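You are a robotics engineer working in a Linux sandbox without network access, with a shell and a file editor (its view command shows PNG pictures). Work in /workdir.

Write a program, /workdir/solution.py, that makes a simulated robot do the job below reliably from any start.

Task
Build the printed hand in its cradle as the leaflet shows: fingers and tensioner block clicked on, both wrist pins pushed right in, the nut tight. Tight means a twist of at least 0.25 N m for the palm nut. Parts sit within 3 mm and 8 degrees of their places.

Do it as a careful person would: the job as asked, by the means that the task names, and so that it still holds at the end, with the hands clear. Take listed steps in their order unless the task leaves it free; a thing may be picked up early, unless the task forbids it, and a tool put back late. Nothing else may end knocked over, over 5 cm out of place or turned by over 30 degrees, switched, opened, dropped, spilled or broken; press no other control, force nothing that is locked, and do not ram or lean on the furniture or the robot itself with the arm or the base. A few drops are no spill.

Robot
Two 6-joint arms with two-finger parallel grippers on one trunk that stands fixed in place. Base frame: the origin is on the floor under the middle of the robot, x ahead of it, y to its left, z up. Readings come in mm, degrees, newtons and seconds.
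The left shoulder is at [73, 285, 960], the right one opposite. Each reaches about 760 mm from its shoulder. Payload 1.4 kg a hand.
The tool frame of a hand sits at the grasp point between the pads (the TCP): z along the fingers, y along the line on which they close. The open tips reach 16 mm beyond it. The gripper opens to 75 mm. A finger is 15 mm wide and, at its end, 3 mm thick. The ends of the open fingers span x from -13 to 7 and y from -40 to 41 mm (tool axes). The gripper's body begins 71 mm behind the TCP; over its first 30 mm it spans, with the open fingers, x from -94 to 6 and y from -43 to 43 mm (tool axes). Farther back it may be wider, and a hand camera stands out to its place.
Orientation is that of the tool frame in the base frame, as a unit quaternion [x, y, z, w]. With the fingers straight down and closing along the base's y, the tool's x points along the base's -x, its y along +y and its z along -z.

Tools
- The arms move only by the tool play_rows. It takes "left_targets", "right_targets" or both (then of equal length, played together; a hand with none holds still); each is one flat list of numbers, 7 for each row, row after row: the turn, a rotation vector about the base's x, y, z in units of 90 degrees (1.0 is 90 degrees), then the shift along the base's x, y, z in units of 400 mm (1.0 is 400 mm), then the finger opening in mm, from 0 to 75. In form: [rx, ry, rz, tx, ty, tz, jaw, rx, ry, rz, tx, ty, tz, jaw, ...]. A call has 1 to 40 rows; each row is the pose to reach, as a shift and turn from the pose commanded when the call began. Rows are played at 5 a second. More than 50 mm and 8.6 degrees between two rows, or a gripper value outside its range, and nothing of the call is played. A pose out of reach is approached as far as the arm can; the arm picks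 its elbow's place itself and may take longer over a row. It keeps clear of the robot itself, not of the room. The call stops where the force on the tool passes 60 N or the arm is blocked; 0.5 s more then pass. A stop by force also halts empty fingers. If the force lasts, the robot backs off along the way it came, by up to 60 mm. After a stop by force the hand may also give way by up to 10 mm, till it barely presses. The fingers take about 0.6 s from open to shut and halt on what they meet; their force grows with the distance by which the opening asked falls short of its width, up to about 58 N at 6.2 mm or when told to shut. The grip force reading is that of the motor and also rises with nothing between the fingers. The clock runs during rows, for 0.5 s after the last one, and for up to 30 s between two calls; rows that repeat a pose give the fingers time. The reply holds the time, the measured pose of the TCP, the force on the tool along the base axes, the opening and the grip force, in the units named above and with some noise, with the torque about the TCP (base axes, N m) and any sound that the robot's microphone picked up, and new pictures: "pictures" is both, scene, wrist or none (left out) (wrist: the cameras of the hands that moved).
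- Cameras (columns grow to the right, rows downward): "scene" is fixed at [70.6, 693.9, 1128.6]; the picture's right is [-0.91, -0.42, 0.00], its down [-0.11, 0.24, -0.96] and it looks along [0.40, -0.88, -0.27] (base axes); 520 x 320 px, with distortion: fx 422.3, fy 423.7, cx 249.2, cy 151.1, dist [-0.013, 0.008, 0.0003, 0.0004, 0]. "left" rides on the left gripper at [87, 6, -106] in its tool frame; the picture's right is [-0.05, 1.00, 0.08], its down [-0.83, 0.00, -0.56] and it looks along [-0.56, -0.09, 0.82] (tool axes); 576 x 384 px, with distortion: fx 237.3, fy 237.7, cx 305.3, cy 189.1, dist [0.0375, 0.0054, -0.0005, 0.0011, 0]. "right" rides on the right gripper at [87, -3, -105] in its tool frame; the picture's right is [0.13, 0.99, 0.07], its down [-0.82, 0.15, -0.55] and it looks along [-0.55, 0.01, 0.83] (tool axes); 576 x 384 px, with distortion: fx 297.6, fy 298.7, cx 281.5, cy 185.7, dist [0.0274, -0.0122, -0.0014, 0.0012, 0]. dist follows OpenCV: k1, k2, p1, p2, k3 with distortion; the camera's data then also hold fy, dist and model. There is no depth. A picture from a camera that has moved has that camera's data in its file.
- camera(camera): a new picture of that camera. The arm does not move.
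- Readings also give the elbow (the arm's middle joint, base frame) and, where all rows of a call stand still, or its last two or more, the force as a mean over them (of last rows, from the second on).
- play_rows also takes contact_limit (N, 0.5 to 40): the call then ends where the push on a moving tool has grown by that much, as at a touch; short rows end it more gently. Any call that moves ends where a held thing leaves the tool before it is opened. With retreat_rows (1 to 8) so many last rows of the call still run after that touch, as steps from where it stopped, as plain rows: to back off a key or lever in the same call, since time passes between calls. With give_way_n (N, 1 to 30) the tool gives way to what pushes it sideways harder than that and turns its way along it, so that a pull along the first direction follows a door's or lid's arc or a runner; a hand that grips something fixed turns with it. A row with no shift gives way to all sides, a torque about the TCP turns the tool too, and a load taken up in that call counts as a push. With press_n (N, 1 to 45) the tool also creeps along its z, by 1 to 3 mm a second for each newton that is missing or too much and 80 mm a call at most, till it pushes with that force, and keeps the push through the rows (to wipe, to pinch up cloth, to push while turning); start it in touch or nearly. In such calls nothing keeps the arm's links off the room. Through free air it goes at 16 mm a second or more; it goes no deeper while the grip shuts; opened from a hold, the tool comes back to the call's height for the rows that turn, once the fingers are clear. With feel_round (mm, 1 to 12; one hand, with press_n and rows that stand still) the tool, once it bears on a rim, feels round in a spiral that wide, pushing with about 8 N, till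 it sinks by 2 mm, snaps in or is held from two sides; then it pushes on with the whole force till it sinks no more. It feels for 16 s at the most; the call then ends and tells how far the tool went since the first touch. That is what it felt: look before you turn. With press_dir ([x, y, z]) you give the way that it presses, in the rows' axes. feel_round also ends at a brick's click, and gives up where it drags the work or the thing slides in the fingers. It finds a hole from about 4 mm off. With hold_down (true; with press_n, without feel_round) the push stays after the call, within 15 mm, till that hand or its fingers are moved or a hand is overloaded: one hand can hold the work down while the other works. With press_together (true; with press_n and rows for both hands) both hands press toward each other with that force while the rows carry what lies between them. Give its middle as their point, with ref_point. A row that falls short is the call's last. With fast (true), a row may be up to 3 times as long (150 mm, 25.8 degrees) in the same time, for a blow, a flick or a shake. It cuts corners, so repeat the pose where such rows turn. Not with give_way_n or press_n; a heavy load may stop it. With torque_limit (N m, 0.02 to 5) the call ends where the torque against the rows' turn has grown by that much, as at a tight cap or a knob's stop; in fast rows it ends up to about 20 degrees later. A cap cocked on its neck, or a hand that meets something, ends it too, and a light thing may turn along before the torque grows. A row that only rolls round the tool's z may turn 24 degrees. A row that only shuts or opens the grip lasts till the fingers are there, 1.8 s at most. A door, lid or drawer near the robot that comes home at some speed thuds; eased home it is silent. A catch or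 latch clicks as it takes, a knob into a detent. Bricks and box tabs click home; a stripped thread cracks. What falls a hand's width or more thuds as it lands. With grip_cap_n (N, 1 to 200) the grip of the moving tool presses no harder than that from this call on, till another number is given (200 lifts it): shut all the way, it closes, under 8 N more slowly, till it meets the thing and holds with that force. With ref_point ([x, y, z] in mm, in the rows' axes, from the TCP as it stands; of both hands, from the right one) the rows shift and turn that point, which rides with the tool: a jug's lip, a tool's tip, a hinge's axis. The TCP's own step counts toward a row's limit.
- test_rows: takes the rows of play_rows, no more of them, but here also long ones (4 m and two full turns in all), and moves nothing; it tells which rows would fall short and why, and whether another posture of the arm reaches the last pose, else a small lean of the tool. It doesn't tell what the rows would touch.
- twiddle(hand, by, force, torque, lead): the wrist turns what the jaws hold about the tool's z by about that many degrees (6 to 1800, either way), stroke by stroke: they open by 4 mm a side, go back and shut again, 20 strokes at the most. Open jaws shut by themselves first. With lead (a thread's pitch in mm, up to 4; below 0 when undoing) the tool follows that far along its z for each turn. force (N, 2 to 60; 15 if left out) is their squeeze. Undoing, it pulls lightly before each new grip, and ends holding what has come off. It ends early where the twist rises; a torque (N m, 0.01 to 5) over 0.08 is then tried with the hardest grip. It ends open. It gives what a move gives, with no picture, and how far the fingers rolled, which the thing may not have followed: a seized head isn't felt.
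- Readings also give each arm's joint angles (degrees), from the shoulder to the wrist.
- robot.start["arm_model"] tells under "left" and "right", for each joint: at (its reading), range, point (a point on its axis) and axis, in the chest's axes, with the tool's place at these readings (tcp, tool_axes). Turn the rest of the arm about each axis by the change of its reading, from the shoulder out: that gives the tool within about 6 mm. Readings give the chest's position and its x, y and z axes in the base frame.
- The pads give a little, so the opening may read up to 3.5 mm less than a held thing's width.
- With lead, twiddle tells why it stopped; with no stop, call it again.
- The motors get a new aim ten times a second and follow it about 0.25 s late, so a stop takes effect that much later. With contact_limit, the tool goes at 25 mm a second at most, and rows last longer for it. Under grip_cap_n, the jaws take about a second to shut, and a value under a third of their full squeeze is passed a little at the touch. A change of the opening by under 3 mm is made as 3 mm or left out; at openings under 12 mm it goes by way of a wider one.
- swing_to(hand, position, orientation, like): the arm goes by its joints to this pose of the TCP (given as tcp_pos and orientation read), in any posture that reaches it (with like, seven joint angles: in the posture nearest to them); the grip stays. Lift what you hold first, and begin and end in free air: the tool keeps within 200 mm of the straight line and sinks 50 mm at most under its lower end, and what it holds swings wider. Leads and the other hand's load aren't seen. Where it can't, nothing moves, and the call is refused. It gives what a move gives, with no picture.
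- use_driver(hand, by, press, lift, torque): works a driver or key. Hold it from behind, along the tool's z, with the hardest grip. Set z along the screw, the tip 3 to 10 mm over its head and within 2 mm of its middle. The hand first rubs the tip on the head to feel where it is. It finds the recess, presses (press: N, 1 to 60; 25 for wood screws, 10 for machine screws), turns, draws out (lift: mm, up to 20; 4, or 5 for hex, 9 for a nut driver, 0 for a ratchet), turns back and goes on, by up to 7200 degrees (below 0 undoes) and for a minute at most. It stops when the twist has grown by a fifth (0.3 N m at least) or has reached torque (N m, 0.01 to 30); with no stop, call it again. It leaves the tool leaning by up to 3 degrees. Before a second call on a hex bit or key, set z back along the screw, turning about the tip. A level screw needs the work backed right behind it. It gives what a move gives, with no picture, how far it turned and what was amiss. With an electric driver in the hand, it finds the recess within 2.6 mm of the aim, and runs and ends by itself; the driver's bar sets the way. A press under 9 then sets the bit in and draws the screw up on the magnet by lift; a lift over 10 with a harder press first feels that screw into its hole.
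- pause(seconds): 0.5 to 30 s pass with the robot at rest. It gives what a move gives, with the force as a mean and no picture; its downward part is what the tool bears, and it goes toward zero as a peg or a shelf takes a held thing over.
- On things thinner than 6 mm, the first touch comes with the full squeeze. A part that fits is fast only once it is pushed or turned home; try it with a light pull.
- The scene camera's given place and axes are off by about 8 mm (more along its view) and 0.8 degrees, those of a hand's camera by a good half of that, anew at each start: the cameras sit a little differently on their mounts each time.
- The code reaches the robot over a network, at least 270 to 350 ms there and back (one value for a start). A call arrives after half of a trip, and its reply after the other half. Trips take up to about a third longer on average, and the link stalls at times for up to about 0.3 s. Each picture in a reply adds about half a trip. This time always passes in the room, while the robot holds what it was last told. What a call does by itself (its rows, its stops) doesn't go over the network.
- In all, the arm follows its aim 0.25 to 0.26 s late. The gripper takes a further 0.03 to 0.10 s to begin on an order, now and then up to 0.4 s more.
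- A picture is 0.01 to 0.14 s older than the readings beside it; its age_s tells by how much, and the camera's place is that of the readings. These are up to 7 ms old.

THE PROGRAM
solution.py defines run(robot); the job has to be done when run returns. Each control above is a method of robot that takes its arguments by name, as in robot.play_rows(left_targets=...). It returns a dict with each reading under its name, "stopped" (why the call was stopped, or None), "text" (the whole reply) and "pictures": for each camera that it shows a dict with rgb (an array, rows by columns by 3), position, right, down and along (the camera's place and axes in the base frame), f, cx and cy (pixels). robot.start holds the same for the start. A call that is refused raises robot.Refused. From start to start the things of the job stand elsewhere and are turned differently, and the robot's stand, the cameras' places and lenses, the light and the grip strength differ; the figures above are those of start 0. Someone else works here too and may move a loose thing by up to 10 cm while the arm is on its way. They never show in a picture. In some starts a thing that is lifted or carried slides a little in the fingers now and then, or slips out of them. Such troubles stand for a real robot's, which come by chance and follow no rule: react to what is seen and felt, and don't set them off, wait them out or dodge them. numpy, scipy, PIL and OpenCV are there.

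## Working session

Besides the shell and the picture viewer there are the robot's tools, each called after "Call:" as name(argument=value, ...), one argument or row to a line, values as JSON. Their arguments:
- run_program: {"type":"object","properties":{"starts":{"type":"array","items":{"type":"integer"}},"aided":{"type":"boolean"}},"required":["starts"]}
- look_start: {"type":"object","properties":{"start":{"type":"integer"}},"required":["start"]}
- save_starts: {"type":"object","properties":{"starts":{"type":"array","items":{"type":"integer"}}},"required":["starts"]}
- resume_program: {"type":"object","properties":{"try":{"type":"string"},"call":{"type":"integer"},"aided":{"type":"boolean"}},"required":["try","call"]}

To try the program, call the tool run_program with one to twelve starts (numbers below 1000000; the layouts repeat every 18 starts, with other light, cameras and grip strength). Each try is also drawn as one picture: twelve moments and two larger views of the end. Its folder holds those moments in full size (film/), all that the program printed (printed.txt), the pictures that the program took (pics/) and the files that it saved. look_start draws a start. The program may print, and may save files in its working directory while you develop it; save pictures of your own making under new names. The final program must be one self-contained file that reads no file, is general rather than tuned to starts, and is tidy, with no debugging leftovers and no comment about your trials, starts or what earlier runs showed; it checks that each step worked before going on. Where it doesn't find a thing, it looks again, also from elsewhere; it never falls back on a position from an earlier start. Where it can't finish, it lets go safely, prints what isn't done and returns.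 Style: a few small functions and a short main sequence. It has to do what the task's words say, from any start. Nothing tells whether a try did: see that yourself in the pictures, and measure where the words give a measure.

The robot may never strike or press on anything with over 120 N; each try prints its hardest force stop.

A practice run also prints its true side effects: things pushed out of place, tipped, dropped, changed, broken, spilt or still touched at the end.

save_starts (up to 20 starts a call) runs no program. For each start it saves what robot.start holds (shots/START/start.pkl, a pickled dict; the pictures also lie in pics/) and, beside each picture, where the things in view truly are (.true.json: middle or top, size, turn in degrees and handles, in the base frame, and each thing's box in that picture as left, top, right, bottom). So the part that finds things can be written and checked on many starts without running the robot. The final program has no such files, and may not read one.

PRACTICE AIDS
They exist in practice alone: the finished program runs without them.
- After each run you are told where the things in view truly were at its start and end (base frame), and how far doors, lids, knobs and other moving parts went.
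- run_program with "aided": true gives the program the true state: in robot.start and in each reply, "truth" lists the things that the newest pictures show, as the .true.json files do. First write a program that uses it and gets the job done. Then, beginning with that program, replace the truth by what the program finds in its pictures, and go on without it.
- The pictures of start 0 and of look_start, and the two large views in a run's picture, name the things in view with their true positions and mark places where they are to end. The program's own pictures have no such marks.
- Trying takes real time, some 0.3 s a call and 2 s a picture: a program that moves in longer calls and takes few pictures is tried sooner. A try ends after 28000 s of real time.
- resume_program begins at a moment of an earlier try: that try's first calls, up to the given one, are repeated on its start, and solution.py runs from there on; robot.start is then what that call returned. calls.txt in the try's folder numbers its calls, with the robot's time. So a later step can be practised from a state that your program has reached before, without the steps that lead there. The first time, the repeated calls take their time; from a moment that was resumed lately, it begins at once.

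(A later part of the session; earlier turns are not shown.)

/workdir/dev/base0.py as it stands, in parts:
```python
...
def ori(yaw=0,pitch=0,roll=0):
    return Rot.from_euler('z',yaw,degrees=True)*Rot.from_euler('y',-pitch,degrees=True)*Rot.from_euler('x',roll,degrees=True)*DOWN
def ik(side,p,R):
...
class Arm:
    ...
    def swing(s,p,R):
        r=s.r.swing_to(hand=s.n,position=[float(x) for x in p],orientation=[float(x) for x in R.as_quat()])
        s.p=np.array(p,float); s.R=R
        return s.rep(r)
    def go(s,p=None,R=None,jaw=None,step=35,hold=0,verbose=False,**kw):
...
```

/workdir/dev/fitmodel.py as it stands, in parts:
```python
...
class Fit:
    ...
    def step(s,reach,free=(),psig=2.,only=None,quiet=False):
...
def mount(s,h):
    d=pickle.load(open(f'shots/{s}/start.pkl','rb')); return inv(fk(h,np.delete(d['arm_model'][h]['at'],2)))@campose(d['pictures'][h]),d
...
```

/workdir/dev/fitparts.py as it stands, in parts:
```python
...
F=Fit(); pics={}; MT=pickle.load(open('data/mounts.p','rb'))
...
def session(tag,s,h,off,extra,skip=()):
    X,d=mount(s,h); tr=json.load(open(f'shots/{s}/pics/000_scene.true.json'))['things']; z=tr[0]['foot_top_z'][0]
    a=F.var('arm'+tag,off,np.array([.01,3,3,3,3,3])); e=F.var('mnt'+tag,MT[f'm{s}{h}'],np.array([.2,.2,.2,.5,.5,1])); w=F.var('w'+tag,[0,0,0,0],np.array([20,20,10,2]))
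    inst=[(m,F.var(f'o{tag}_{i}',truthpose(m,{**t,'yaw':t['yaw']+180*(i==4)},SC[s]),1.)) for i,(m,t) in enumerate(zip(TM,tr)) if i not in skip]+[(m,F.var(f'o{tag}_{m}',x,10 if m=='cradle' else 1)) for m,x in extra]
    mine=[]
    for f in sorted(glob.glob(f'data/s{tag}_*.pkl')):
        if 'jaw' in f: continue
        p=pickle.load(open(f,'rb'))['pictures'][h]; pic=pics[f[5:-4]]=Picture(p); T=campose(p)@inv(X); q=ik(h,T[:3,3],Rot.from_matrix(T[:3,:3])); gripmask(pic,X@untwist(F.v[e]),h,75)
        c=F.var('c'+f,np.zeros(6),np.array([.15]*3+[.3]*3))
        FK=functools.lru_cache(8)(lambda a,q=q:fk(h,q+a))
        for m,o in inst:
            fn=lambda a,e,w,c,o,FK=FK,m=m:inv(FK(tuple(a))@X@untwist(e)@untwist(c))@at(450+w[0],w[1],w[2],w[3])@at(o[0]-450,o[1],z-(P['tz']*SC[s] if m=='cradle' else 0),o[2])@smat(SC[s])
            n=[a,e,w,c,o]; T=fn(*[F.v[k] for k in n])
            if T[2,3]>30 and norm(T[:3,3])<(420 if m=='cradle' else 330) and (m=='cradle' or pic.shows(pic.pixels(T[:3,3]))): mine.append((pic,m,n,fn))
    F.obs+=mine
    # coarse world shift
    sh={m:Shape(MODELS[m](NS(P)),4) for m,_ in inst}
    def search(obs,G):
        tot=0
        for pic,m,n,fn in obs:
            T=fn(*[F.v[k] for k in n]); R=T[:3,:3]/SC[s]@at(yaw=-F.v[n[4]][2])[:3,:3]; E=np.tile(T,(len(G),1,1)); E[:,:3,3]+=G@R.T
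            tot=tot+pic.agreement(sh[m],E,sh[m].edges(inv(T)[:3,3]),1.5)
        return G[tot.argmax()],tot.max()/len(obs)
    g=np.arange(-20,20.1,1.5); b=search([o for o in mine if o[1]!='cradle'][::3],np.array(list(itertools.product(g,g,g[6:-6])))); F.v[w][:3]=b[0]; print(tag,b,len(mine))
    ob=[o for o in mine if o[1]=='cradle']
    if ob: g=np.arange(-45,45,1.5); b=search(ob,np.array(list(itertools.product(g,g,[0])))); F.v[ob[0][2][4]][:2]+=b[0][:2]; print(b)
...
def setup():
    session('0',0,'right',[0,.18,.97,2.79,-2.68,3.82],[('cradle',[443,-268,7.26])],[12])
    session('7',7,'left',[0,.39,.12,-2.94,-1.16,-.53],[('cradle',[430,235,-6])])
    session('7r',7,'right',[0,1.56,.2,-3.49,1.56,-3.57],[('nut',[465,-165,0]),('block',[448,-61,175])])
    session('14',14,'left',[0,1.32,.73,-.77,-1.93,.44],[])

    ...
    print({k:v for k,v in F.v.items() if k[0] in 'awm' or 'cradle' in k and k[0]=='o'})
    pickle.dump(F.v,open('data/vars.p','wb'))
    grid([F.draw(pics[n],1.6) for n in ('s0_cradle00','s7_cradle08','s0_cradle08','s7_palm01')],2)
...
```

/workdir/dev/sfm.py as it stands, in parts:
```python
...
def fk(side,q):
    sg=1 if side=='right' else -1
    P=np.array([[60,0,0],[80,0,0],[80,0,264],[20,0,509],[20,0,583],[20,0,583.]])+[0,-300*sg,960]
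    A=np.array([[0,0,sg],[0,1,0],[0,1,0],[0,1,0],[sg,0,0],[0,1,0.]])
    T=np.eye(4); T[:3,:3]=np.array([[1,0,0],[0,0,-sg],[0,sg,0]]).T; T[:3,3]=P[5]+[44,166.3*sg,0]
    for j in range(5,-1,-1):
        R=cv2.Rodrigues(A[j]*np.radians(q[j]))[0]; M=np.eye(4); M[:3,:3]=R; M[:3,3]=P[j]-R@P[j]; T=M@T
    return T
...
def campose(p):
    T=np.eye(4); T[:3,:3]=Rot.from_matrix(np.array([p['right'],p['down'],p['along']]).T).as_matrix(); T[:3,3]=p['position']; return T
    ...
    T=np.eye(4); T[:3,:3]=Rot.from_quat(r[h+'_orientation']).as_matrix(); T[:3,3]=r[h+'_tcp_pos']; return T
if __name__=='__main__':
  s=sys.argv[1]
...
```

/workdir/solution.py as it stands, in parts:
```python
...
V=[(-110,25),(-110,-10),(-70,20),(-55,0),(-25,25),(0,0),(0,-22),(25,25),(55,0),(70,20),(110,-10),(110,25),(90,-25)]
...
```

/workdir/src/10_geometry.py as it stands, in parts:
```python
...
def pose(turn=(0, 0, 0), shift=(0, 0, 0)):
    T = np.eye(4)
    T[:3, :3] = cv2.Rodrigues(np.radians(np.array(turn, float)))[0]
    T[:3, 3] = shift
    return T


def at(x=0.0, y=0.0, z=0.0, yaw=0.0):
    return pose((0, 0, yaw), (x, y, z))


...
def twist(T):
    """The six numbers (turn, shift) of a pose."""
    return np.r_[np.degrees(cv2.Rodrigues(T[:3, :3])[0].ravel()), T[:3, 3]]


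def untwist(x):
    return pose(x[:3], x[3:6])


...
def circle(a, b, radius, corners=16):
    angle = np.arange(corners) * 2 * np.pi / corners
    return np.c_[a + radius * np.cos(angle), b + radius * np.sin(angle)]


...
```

View /workdir/v/a.png

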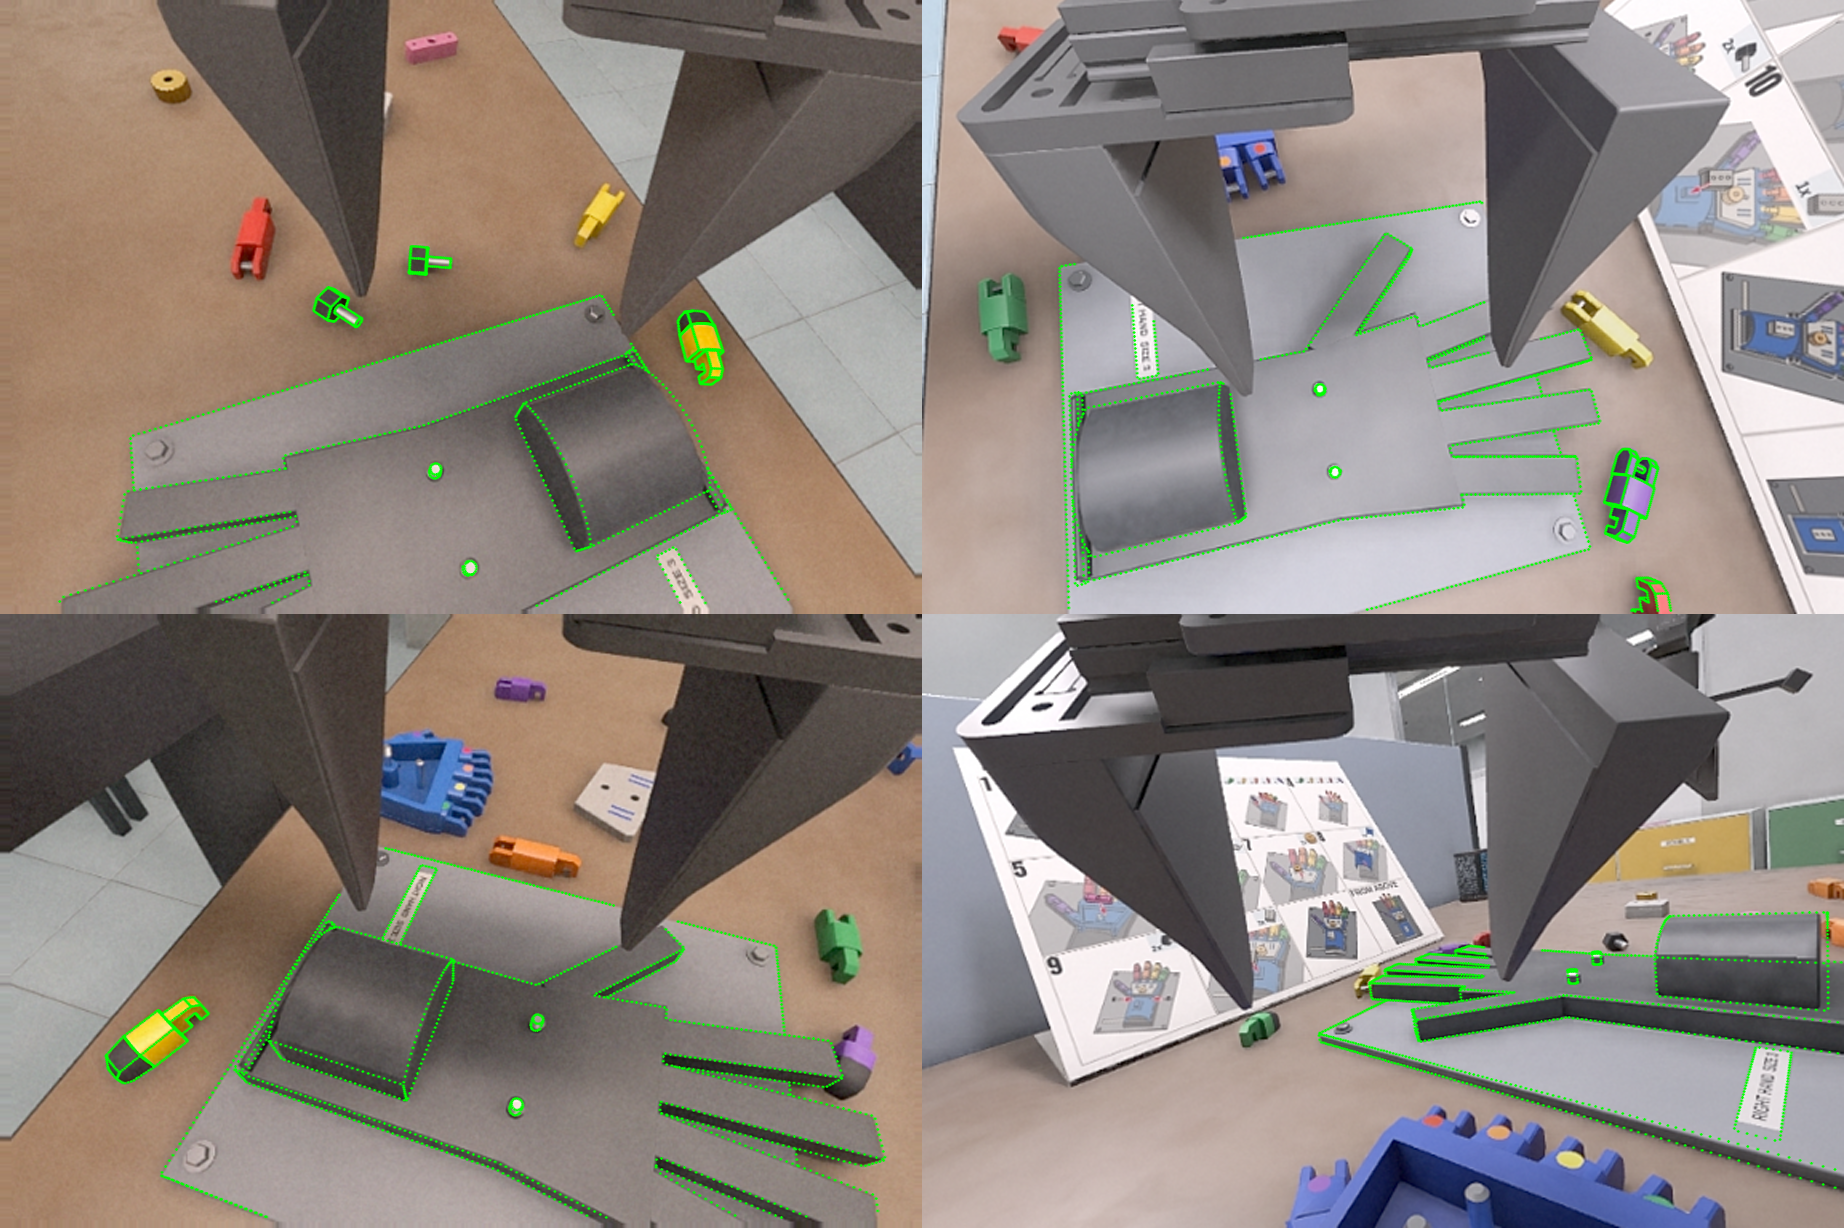

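View /workdir/v/c.png

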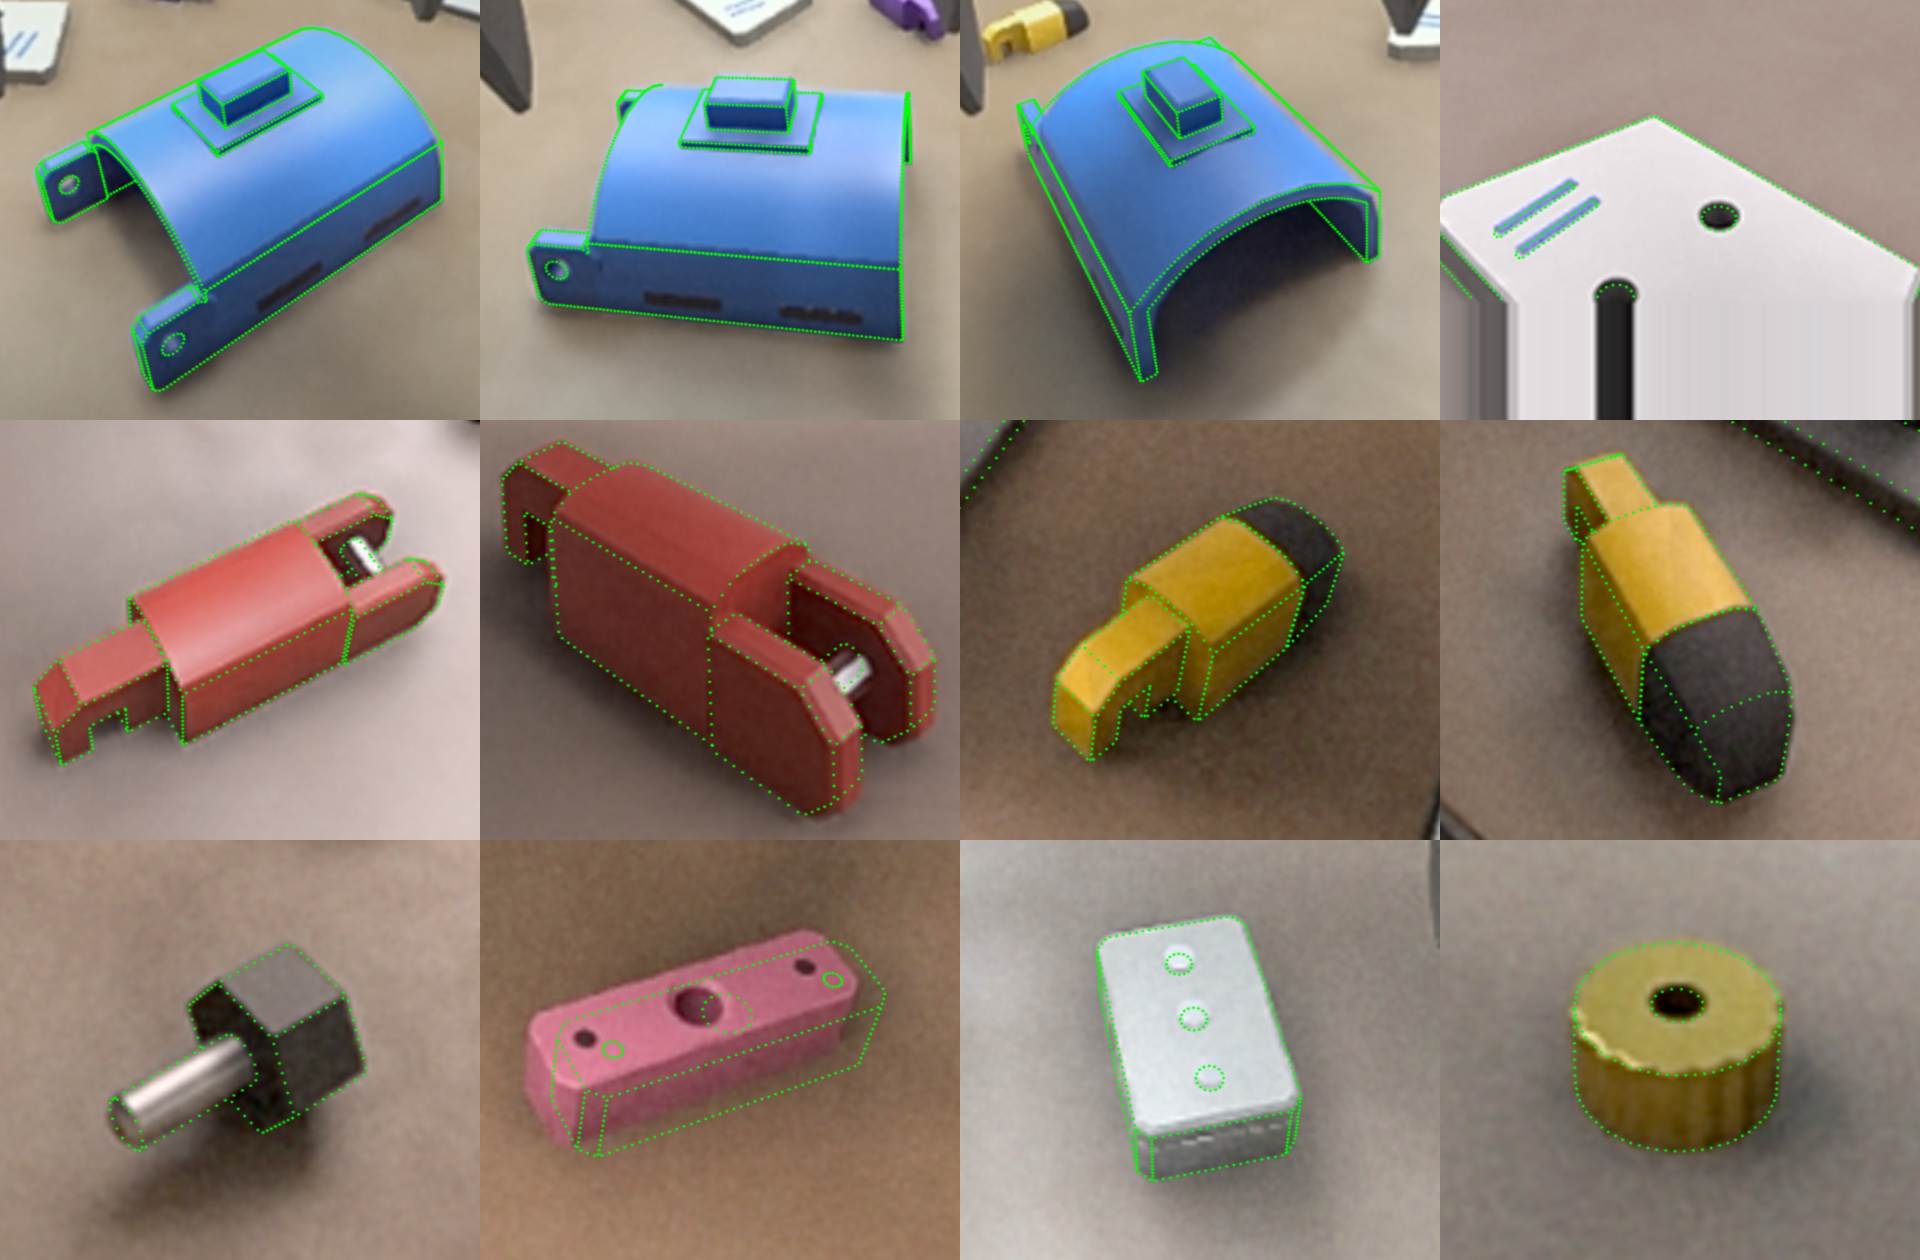

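```bash
cd /workdir
python3 - <<'E'
s=open('/workdir/dev/sfm.py').read()
a=s.index('def fk'); b=s.index("if __name__")
open('/workdir/dev/fk.py','w').write('\nimport cv2,sys\nnp.set_printoptions(suppress=True,precision=2,linewidth=170)\n'+s[a:b])
E
cat > dev/x_fric.py <<'E'
def run(robot):
    sys.stdout=open('log.txt','w')
    h='right'; A=Arm(robot,h); out=[]
    def goq(q,tag,**kw):
        T=fk(h,q); r=A.go(T[:3,3],Rot.from_matrix(T[:3,:3]),**kw); out.append((tag,q.copy(),{k:v for k,v in r.items() if k not in('pictures','truth')}))
    for n,(p,R) in enumerate([((450,-270,850),ori(0,0)),((560,-200,840),ori(80,0)),((300,-500,830),ori(-60,0))]):
        if n==1: R=Rot.from_euler('y',-15,degrees=True)*R
        A.swing(p,R); q0=ik(h,p,R)
        amp=np.array([1.5,1.5,1.5,2.5,2.5,2.5])
        for f in list(np.arange(0,1.01,.125))+list(np.arange(.875,-1.01,-.125))+list(np.arange(-.875,.01,.125)):
            goq(q0+amp*f,f'tri{n}')
        for k in range(3):
            r=robot.pause(seconds=3); out.append((f'pause{n}',q0.copy(),r))
        for f in (3,0,-3,0,1,0,-1,0):
            goq(q0+amp*f,f'step{n}')
    pickle.dump(out,open('out.pkl','wb')); sys.stdout.flush()
E
cat dev/base0.py dev/fk.py dev/x_fric.py > solution.py
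```

```text
(no output)
```

Call:
run_program(
  starts=[0,1],
  aided=true,
)

```text
start 0: the program ran to its end; ended at 171 s after 135 calls; force stops 0; side effects: none; picture: runs/006_start0/film.png
truly, at the start (base frame, mm): printed palm middle [301.0, -71.0, 761.0], turned -76.0 degrees; tendon bar middle [381.0, -658.0, 750.0], turned -165.0 degrees; palm cover middle [454.0, -21.0, 747.0], turned -97.0 degrees; forearm cuff middle [618.0, 162.0, 769.0], turned -154.0 degrees; wrist pin middle [435.0, -423.0, 751.0], turned 164.0 degrees; wrist pin middle [496.0, -397.0, 751.0], turned -48.0 degrees; thumb link middle [323.0, 97.0, 751.0], turned 57.0 degrees; thumb tip middle [618.0, -189.0, 751.0], turned 121.0 degrees; finger link middle [539.0, -462.0, 751.0], turned -23.0 degrees; finger tip middle [488.0, 114.0, 751.0], turned 56.0 degrees; finger link middle [416.0, -121.0, 751.0], turned 94.0 degrees; finger tip middle [477.0, -737.0, 751.0], turned -156.0 degrees; finger link middle [306.0, -442.0, 751.0], turned 136.0 degrees; finger tip middle [282.0, -330.0, 751.0], turned 168.0 degrees; finger link middle [616.0, -106.0, 751.0], turned 17.0 degrees; finger tip middle [565.0, 11.0, 751.0], turned -27.0 degrees
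truly, at the end (base frame, mm): printed palm middle [301.0, -71.0, 761.0], turned -76.0 degrees; tendon bar middle [381.0, -658.0, 750.0], turned -165.0 degrees; palm cover middle [454.0, -21.0, 747.0], turned -97.0 degrees; forearm cuff middle [618.0, 162.0, 769.0], turned -154.0 degrees; wrist pin middle [435.0, -423.0, 751.0], turned 164.0 degrees; wrist pin middle [496.0, -397.0, 751.0], turned -48.0 degrees; thumb link middle [323.0, 97.0, 751.0], turned 57.0 degrees; thumb tip middle [618.0, -189.0, 751.0], turned 121.0 degrees; finger link middle [539.0, -462.0, 751.0], turned -23.0 degrees; finger tip middle [488.0, 114.0, 751.0], turned 56.0 degrees; finger link middle [416.0, -121.0, 751.0], turned 94.0 degrees; finger tip middle [477.0, -737.0, 751.0], turned -156.0 degrees; finger link middle [306.0, -442.0, 751.0], turned 136.0 degrees; finger tip middle [282.0, -330.0, 751.0], turned 168.0 degrees; finger link middle [616.0, -106.0, 751.0], turned 17.0 degrees; finger tip middle [565.0, 11.0, 751.0], turned -27.0 degrees

start 1: the program ran to its end; ended at 182 s after 135 calls; force stops 0; side effects: none; picture: runs/006_start1/film.png
truly, at the start (base frame, mm): printed palm middle [526.0, 55.0, 759.0], turned 24.0 degrees; tendon bar middle [325.0, -771.0, 749.0], turned -58.0 degrees; palm cover middle [404.0, -53.0, 746.0], turned 110.0 degrees; forearm cuff middle [261.0, -108.0, 766.0], turned -160.0 degrees; wrist pin middle [498.0, -200.0, 750.0], turned -92.0 degrees; wrist pin middle [574.0, -555.0, 750.0], turned -153.0 degrees; thumb link middle [294.0, -557.0, 750.0], turned 59.0 degrees; thumb tip middle [419.0, -398.0, 750.0], turned -61.0 degrees; finger link middle [490.0, -539.0, 750.0], turned -102.0 degrees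; finger tip middle [334.0, -511.0, 750.0], turned 101.0 degrees; finger link middle [531.0, -105.0, 750.0], turned 21.0 degrees; finger tip middle [271.0, 54.0, 750.0], turned 104.0 degrees; finger link middle [571.0, -446.0, 750.0], turned 23.0 degrees; finger tip middle [223.0, -268.0, 750.0], turned 76.0 degrees; finger link middle [238.0, -629.0, 750.0], turned -89.0 degrees; finger tip middle [309.0, 128.0, 750.0], turned 14.0 degrees
truly, at the end (base frame, mm): printed palm middle [526.0, 55.0, 759.0], turned 24.0 degrees; tendon bar middle [325.0, -771.0, 749.0], turned -58.0 degrees; palm cover middle [404.0, -53.0, 746.0], turned 110.0 degrees; forearm cuff middle [261.0, -108.0, 766.0], turned -160.0 degrees; wrist pin middle [574.0, -555.0, 750.0], turned -153.0 degrees; thumb link middle [294.0, -557.0, 750.0], turned 59.0 degrees; thumb tip middle [419.0, -398.0, 750.0], turned -61.0 degrees; finger link middle [490.0, -539.0, 750.0], turned -102.0 degrees; finger tip middle [334.0, -511.0, 750.0], turned 101.0 degrees; finger link middle [531.0, -105.0, 750.0], turned 21.0 degrees; finger tip middle [271.0, 54.0, 750.0], turned 104.0 degrees; finger link middle [571.0, -446.0, 750.0], turned 23.0 degrees; finger tip middle [223.0, -268.0, 750.0], turned 76.0 degrees; finger link middle [238.0, -629.0, 750.0], turned -89.0 degrees; finger tip middle [309.0, 128.0, 750.0], turned 14.0 degrees; palm nut middle [301.0, -618.0, 748.0], turned -66.0 degrees
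```

```bash
cd /workdir && python3 -c "import matplotlib" ; cat > dev/plot.py <<'E'
import numpy as np,cv2
COL=[(255,0,0),(0,150,0),(0,0,255),(200,150,0),(200,0,200),(0,150,200),(0,0,0)]
def panel(series,title='',size=(300,260),lines=True):
    im=np.full((size[1],size[0],3),255,np.uint8); X=np.concatenate([s[0] for s in series]);Y=np.concatenate([s[1] for s in series])
    x0,x1,y0,y1=X.min(),X.max()+1e-9,Y.min(),Y.max()+1e-9
    f=lambda x,y:np.c_[30+(np.array(x)-x0)/(x1-x0)*(size[0]-40),size[1]-20-(np.array(y)-y0)/(y1-y0)*(size[1]-40)].astype(np.int32)
    cv2.polylines(im,[f([x0,x1],[0,0]),f([0,0],[y0,y1])],False,(200,200,200))
    for i,(x,y) in enumerate(series):
        if lines: cv2.polylines(im,[f(x,y)],False,COL[i%7],1,cv2.LINE_AA)
        for p in f(x,y): cv2.circle(im,tuple(p.tolist()),1,COL[i%7],-1)
    for t,p in ((title,(60,12)),('%.3g'%y1,(0,24)),('%.3g'%y0,(0,size[1]-20)),('%.3g'%x0,(25,size[1]-4)),('%.3g'%x1,(size[0]-40,size[1]-4))): cv2.putText(im,t,p,0,.4,(0,0,0))
    return im
def sheet(ims,cols,out='v/a.png'):
    ims=list(ims)+[ims[0]*0]*(-len(ims)%cols); cv2.imwrite(out,np.vstack([np.hstack(ims[i:i+cols]) for i in range(0,len(ims),cols)]))
E
cat > /tmp/a.py <<'E'
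exec(open('dev/base0.py').read());exec(open('dev/fk.py').read());exec(open('dev/plot.py').read())
ims=[]
for s in (0,1):
    o=pickle.load(open(f'runs/006_start{s}/out.pkl','rb'))
    C=np.array([x[1] for x in o]);Q=np.array([np.delete(x[2]['right_joint angles'],2) for x in o]);tag=np.array([x[0] for x in o])
    for j in range(6):
        ims.append(panel([(C[tag==f'tri{n}',j]-C[tag==f'tri{n}',j][0],Q[tag==f'tri{n}',j]-C[tag==f'tri{n}',j]) for n in range(3)],f'j{j} err vs cmd'))
    for n in range(3):
        print(s,n,(Q-C)[tag==f'tri{n}'][-1],(Q-C)[tag==f'pause{n}'][-1]); 
        if n==0: print((Q-C)[tag==f'step{n}'])
    if s==0:
        for x in o[:34:2]: print((np.delete(x[2]['right_joint angles'],2)-x[1]),x[2]['right_ft_force'],x[2]['right_wrist_torque'],x[2]['right_tcp_pos'],x[2]['right_elbow'])
sheet(ims,6)
E
python3 /tmp/a.py
```

```text
0 0 [-0.25 -0.52 -0.24 -0.35 -0.2  -0.15] [-0.25 -0.52 -0.24 -0.35 -0.2  -0.15]
[[-0.15 -0.72 -0.24 -0.25 -0.1  -0.15]
 [ 0.25  0.68  0.46  0.35  0.3   0.35]
 [ 0.15  0.68  0.76  0.25  0.2   0.05]
 [-0.35 -0.52 -0.24 -0.25 -0.3  -0.45]
 [-0.35 -0.52 -0.54 -0.25 -0.2  -0.35]
 [ 0.45  0.78  0.36  0.25  0.1   0.25]
 [ 0.25  1.08 -0.34  0.65  0.2   0.25]
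 [-0.25 -0.22 -0.34 -0.15 -0.1  -0.45]]
0 1 [-0.35 -0.41  0.41 -0.34 -0.48 -0.5 ] [-0.35 -0.41  0.41 -0.14 -0.48 -0.5 ]
0 2 [-0.24 -0.67  0.12 -0.35 -0.3  -0.24] [-0.14 -0.67  0.22 -0.35 -0.3  -0.24]
[ 0.25 -1.02  0.76 -0.75 -0.2  -0.25] [-3.5, -0.4, -0.8] [0.02, -0.06, 0.05] [450.7, -267.5, 853.6] [249.0, -286.1, 1163.1]
[-0.03 -0.79  0.39 -0.47 -0.22 -0.28] [-3.2, -0.6, 0.6] [0.03, -0.07, 0.05] [446.0, -269.1, 849.7] [250.9, -286.0, 1161.2]
[-0.2  -0.67  0.01 -0.2  -0.35 -0.4 ] [-0.7, -0.4, -0.9] [0.01, 0.0, 0.0] [441.2, -268.6, 847.8] [251.9, -284.9, 1159.9]
[-0.28 -0.74 -0.16 -0.22 -0.38 -0.43] [-1.7, -1.0, 0.2] [0.0, -0.03, 0.03] [436.9, -268.9, 845.4] [253.0, -284.1, 1158.9]
[-0.35 -0.52 -0.54 -0.05 -0.5  -0.45] [-1.2, -0.9, 1.1] [0.01, 0.01, 0.05] [432.3, -268.0, 842.3] [254.8, -283.1, 1156.9]
[ 0.02 -0.14 -0.06  0.08  0.03  0.07] [2.8, -0.7, 0.9] [-0.03, 0.05, -0.07] [434.1, -267.9, 842.2] [254.8, -283.1, 1156.9]
[0.2  0.13 0.31 0.   0.25 0.2 ] [2.5, 0.5, -0.3] [-0.05, 0.04, 0.02] [437.1, -268.1, 841.9] [254.8, -283.1, 1156.9]
[0.37 0.51 0.39 0.13 0.47 0.42] [0.3, 0.5, -1.3] [-0.02, 0.05, -0.02] [441.3, -268.4, 842.5] [254.8, -283.9, 1157.0]
[ 0.35  0.78 -0.04  0.35  0.4   0.35] [3.7, 1.0, -0.7] [-0.04, 0.03, -0.09] [446.7, -268.8, 845.1] [254.9, -285.0, 1156.9]
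[ 0.22  1.16 -0.16  0.48  0.22  0.17] [0.7, 0.7, -2.0] [-0.03, -0.04, -0.06] [452.1, -270.2, 847.0] [255.0, -287.3, 1158.0]
[0.4  1.13 0.21 0.1  0.45 0.7 ] [0.2, 0.5, -1.3] [-0.04, 0.01, -0.07] [457.3, -270.2, 848.9] [253.1, -288.1, 1159.4]
[0.27 0.61 0.29 0.03 0.38 0.32] [-3.2, 0.3, -0.6] [-0.01, -0.04, -0.02] [463.5, -271.6, 855.7] [250.0, -290.1, 1161.0]
[0.25 0.78 0.56 0.05 0.3  0.45] [-1.5, 1.3, -1.4] [-0.01, -0.02, -0.03] [466.9, -273.0, 856.8] [250.1, -290.8, 1162.0]
[-0.03  0.41  0.19 -0.37 -0.03 -0.18] [5.8, -0.1, -0.2] [0.01, 0.01, -0.02] [466.0, -273.5, 856.9] [250.1, -290.8, 1162.0]
[-0.3   0.13  0.01 -0.1  -0.15 -0.2 ] [-3.2, -0.2, -1.0] [-0.08, -0.04, 0.05] [461.2, -273.2, 855.8] [250.0, -290.0, 1162.2]
[-0.18 -0.24 -0.06 -0.32 -0.08 -0.03] [1.5, -1.2, 0.7] [0.03, -0.01, 0.05] [457.7, -271.5, 854.8] [249.9, -289.1, 1162.1]
[-0.25 -0.52 -0.24 -0.35 -0.2  -0.15] [0.7, -1.3, 0.8] [0.02, -0.02, 0.01] [453.6, -270.9, 854.2] [250.0, -288.1, 1161.1]
1 0 [-0.05 -0.62 -0.04 -0.35 -0.2   0.05] [-0.05 -0.62 -0.04 -0.35 -0.2   0.05]
[[ 0.05 -0.62 -0.64 -0.05 -0.4   0.15]
 [ 0.35  0.38  0.86  0.05  0.4   0.45]
 [ 0.15  0.28  1.16  0.15  0.4   0.15]
 [-0.05 -0.62 -0.04 -0.35 -0.2  -0.05]
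 [-0.15 -0.92 -0.14 -0.35 -0.4  -0.35]
 [ 0.25  0.48  0.46  0.15  0.4   0.25]
 [ 0.25  0.58  0.96 -0.05  0.6   0.25]
 [-0.25 -0.62 -0.54 -0.35 -0.2  -0.25]]
1 1 [-0.35 -0.81  0.11 -0.64 -0.58 -0.4 ] [-0.35 -0.81  0.11 -0.64 -0.58 -0.4 ]
1 2 [-0.34 -0.27  0.02 -0.25 -0.4  -0.24] [-0.34 -0.27  0.02 -0.25 -0.3  -0.24]Traceback (most recent call last):
  File "<string>", line 1, in <module>
    import matplotlib
ModuleNotFoundError: No module named 'matplotlib'
```

View /workdir/v/a.png

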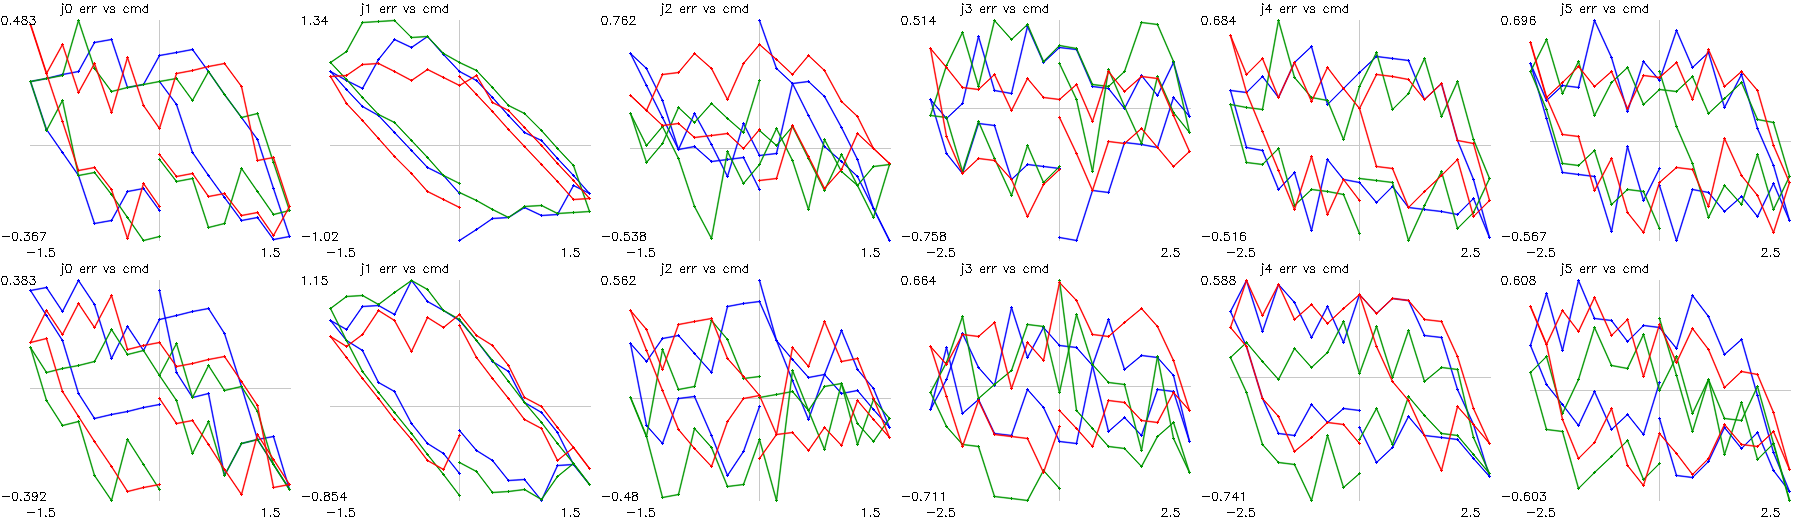

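```bash
cd /workdir && export OMP_NUM_THREADS=1 OPENBLAS_NUM_THREADS=1
cat > dev/fitkin.py <<'E'
src=open('dev/fitparts.py').read().split("if __name__")[0].replace("(420 if m=='cradle' else 330)","520").replace("    # coarse world shift","    return")
exec(src); setup(); V=pickle.load(open('data/vars.p','rb'))
for k in V:
    if k in F.v: F.v[k][:]=V[k]
for k in F.v:
    if k[0]=='c': F.sig[k]=np.array([.7]*3+[4]*3)
    if k[0]=='o' and k.split('_')[1].isdigit(): F.sig[k]=np.array([.4,.4,.5])
for r in (6,5,4,4,3,3,2,2,1.5,1.5): F.step(r,quiet=r>1.5)
out={}
for (pic,m,n,fn),sc in zip(F.obs,F.score):
    name=n[3][6:-4]; tag=name.split('_')[0][1:]; s=int(tag.strip('r')); h='right' if tag in('0','7r') else 'left'
    if name not in out:
        X,d=mount(s,h); p=pickle.load(open(n[3][1:],'rb'))['pictures'][h]; T=campose(p)@inv(X); q=ik(h,T[:3,3],Rot.from_matrix(T[:3,:3])); a,e,w,c=[F.v[k] for k in n[:4]]
        C=inv(at(450+w[0],w[1],w[2],w[3])@at(-450))@fk(h,q+a)@X@untwist(e)@untwist(c)
        out[name]=dict(tag=tag,h=h,q=q,C=C,X=X@untwist(e),n=0)
    out[name]['n']+=(sc>.35)*(5 if m=='cradle' else 1)
pickle.dump(out,open('data/abs.p','wb'))
E
time python3 dev/fitkin.py
cat > dev/fitkin2.py <<'E'
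exec(open('dev/fitmodel.py').read())
D=pickle.load(open('data/abs.p','rb'))
def grav(q):
    a=np.radians(q); t3=np.sin(a[1]+a[2]+a[3])*(.074+.08*np.sin(a[4]))*1.; t2=t3+1.9*(.245*np.sin(a[1]+a[2])-.06*np.cos(a[1]+a[2])); return np.array([0,t2+3*.264*np.sin(a[1]),t2,t3,0,0])
for tag in ('0','7','7r','14'):
    L=[d for d in D.values() if d['tag']==tag and d['n']>=4]; h=L[0]['h']; X=L[0]['X']
    E=np.array([(d['C']@inv(X))[:3,3]-fk(h,d['q'])[:3,3] for d in L]); print(tag,len(L),'tcp err',E.mean(0),E.std(0),'q range',np.ptp([d['q'] for d in L],axis=0))
    def A(x,q): return fk(h,q+x[:6])
    def Aw(x,q): return at(*x[6:9])@fk(h,q+x[:6])
    def Awg(x,q): return at(*x[6:9])@fk(h,q+x[:6]+x[9]*grav(q))
    def Ag(x,q): return fk(h,q+x[:6]+np.r_[0,x[6:9],0,0]*grav(q))
    def Aw6(x,q): return at(*x[6:9])@at(60,300 if h=='left' else -300,960)@pose([x[10],x[11],0])@at(-60,-300 if h=='left' else 300,-960)@fk(h,q+x[:6]+x[9]*grav(q))
    def At(x,q): return at(*x[6:9])@fk(h,q+x[:6]+x[9]*grav(q))@untwist(x[10:16])
    def B(x,q): T=fk(h,q+x[:6]); T[:3,3]=fk(h,q+x[6:12])[:3,3]; return T
    for f,n in ((A,6),(Aw,9),(Awg,10),(Ag,9),(Aw6,12),(At,16),(B,12)):
        res=lambda x:np.array([twist(inv(f(x,d['q']))@d['C']@inv(X))*[3,3,3,1,1,1] for d in L])
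        r=least_squares(lambda x:np.r_[res(x).ravel(),x*.02],np.zeros(n),loss='soft_l1'); print('  ',f.__name__,r.x,'|',np.median(abs(res(r.x)),0)*1.48,round(r.cost))
E
python3 dev/fitkin2.py
```

```text
1.5 bar 0.22 block 0.24 cover 0.25 cradle 0.29 cuff 0.35 link0 0.28 link1 0.30 link2 0.31 link3 0.28 link4 0.29 nut 0.29 palm 0.27 pin 0.29 tip0 0.27 tip1 0.28 tip2 0.29 tip3 0.26 tip4 0.28
1.5 bar 0.21 block 0.24 cover 0.25 cradle 0.28 cuff 0.35 link0 0.28 link1 0.30 link2 0.31 link3 0.27 link4 0.29 nut 0.29 palm 0.27 pin 0.29 tip0 0.27 tip1 0.28 tip2 0.28 tip3 0.26 tip4 0.27
0 46 tcp err [ 1.65  3.28 -2.36] [3.79 5.31 3.63] q range [ 76.77  70.58  98.17  94.95  79.44 208.2 ]
   A [-0.8   2.35 -3.22  3.91 -2.71  3.86] | [0.65 0.69 0.56 5.36 3.75 3.13] 345
   Aw [-0.71 -0.65  0.94  2.85 -2.75  3.98 15.6  -5.74 -2.09] | [0.65 0.52 0.55 0.66 0.6  0.61] 47
   Awg [-0.74 -1.28  0.95  2.91 -2.75  3.94 16.37 -5.77 -2.87  0.44] | [0.5  0.52 0.51 0.56 0.51 0.75] 40
   Ag [-0.79  3.82 -4.12  3.81 -2.71  3.88 -1.79  2.14  0.5 ] | [0.96 0.71 0.65 4.85 3.56 1.96] 309
   Aw6 [-0.76 -0.61  0.76  3.01 -2.72  3.92 15.56 -5.45 -3.24  0.32 -0.1  -0.45] | [0.41 0.68 0.47 0.51 0.49 0.67] 36
   At [-0.74 -1.25  0.94  2.92 -2.74  3.14 16.4  -5.82 -2.8   0.43  0.   -0.04  0.78  0.07  0.83  0.02] | [0.53 0.58 0.53 0.55 0.39 0.72] 39
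   B [-0.66  1.05  1.18  0.86 -2.76  4.   -0.25  0.9  -0.9   1.04 -1.57  3.38] | [0.55 0.6  0.52 4.23 2.85 3.55] 319
7 37 tcp err [-1.57  2.56  3.05] [1.22 4.32 2.2 ] q range [ 85.21  65.35  98.06  92.27  77.82 210.23]
   A [-0.78 -2.1   2.77 -3.4  -1.17 -1.15] | [0.64 0.78 0.43 3.73 2.94 1.71] 202
   Aw [ -0.15  -0.25   0.18  -2.78  -1.09  -0.58 -11.35   1.44   0.34] | [0.46 0.77 0.34 0.59 0.67 0.51] 25
   Awg [ -0.18  -0.5    0.1   -2.69  -1.09  -0.6  -11.13   1.27  -0.21   0.18] | [0.43 0.78 0.36 0.58 0.6  0.54] 24
   Ag [-0.81 -3.28  1.97 -3.39 -1.17 -1.18  1.4   1.78  1.12] | [0.9  1.   0.51 3.29 2.81 1.22] 183
   Aw6 [ -0.19   0.1   -0.05  -2.67  -1.11  -0.6  -11.75   1.15  -0.19   0.16   0.17  -0.45] | [0.21 0.38 0.28 0.53 0.59 0.4 ] 19
   At [ -0.17  -0.49   0.05  -2.67  -1.1   -0.73 -11.07   1.38  -0.46   0.21  -0.03  -0.04  -0.13   0.19  -0.21  -0.39] | [0.43 0.68 0.36 0.56 0.5  0.52] 23
   B [-0.29 -0.71 -1.15 -0.98 -1.1  -0.71 -0.81 -1.06  1.06 -1.39 -1.03 -1.15] | [0.43 0.78 0.39 3.47 2.36 2.4 ] 182
7r 39 tcp err [0.58 8.02 0.67] [2.4  3.15 1.97] q range [ 62.51  59.96  88.6   54.5   43.54 204.16]
   A [ 1.77 -0.74  1.33 -2.99  2.22 -2.44] | [1.65 0.67 0.45 2.11 1.79 1.78] 148
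   Aw [ 0.5   0.26  0.48 -3.28  2.15 -3.68 -9.72  3.88  3.22] | [0.63 0.67 0.39 0.79 0.45 0.93] 42
   Awg [ 0.5  -0.21  0.43 -3.13  2.14 -3.68 -9.35  4.21  2.08  0.28] | [0.65 0.7  0.42 0.71 0.46 0.76] 41
   Ag [ 1.76 -1.7   0.88 -3.02  2.22 -2.45  0.97  1.28  0.28] | [1.66 0.75 0.54 1.75 1.89 1.36] 131
   Aw6 [  0.41   0.5    0.23  -3.05   1.6   -3.68 -10.15   4.08   1.77   0.27  -0.06  -0.84] | [0.25 0.46 0.29 0.64 0.38 0.33] 20
   At [ 0.5  -0.14  0.4  -3.14  2.12 -2.24 -9.27  4.21  2.17  0.27  0.05 -0.01 -1.44  0.33 -1.05 -0.18] | [0.59 0.76 0.42 0.95 0.31 0.7 ] 39
   B [ 0.26 -1.2  -0.25 -1.11  2.18 -3.91  1.28  0.06 -0.14 -1.22  0.87 -2.72] | [0.44 0.61 0.43 1.37 1.86 1.62] 99
14 21 tcp err [ 0.49 -0.33  0.46] [1.32 1.32 1.75] q range [ 43.27  48.97  73.52  46.36  43.13 206.07]
   A [-0.79  0.22 -0.36  0.45 -2.19  0.1 ] | [0.49 0.38 0.29 0.93 1.33 0.68] 21
   Aw [-0.46 -0.15  0.99 -0.49 -2.17  0.41  2.4   3.44  3.15] | [0.4  0.33 0.38 0.77 0.41 0.52] 13
   Awg [-0.45 -0.46  0.94 -0.39 -2.17  0.42  2.73  3.62  2.33  0.18] | [0.38 0.32 0.38 0.7  0.49 0.55] 13
   Ag [-0.79  0.22  0.6   0.42 -2.19  0.1   0.05 -2.26  4.96] | [0.7  0.58 0.31 0.84 0.89 0.56] 19
   Aw6 [-0.44  0.16  0.84 -0.39 -2.03  0.41  2.31  3.45  2.4   0.16  0.02 -0.52] | [0.27 0.33 0.44 0.59 0.56 0.48] 12
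   At [-0.47 -0.24  0.74 -0.31 -2.14 -0.69  2.34  3.39  2.55  0.12  0.07 -0.04 -1.09  0.54 -0.93 -0.01] | [0.24 0.26 0.42 0.47 0.35 0.51] 11
   B [-0.4  -0.75  0.34  0.74 -2.17  0.46 -0.77 -0.12  0.21 -0.22 -2.1   0.29] | [0.44 0.34 0.41 0.77 1.05 0.57] 18
real	0m37.055s
user	0m36.708s
sys	0m0.804s
```

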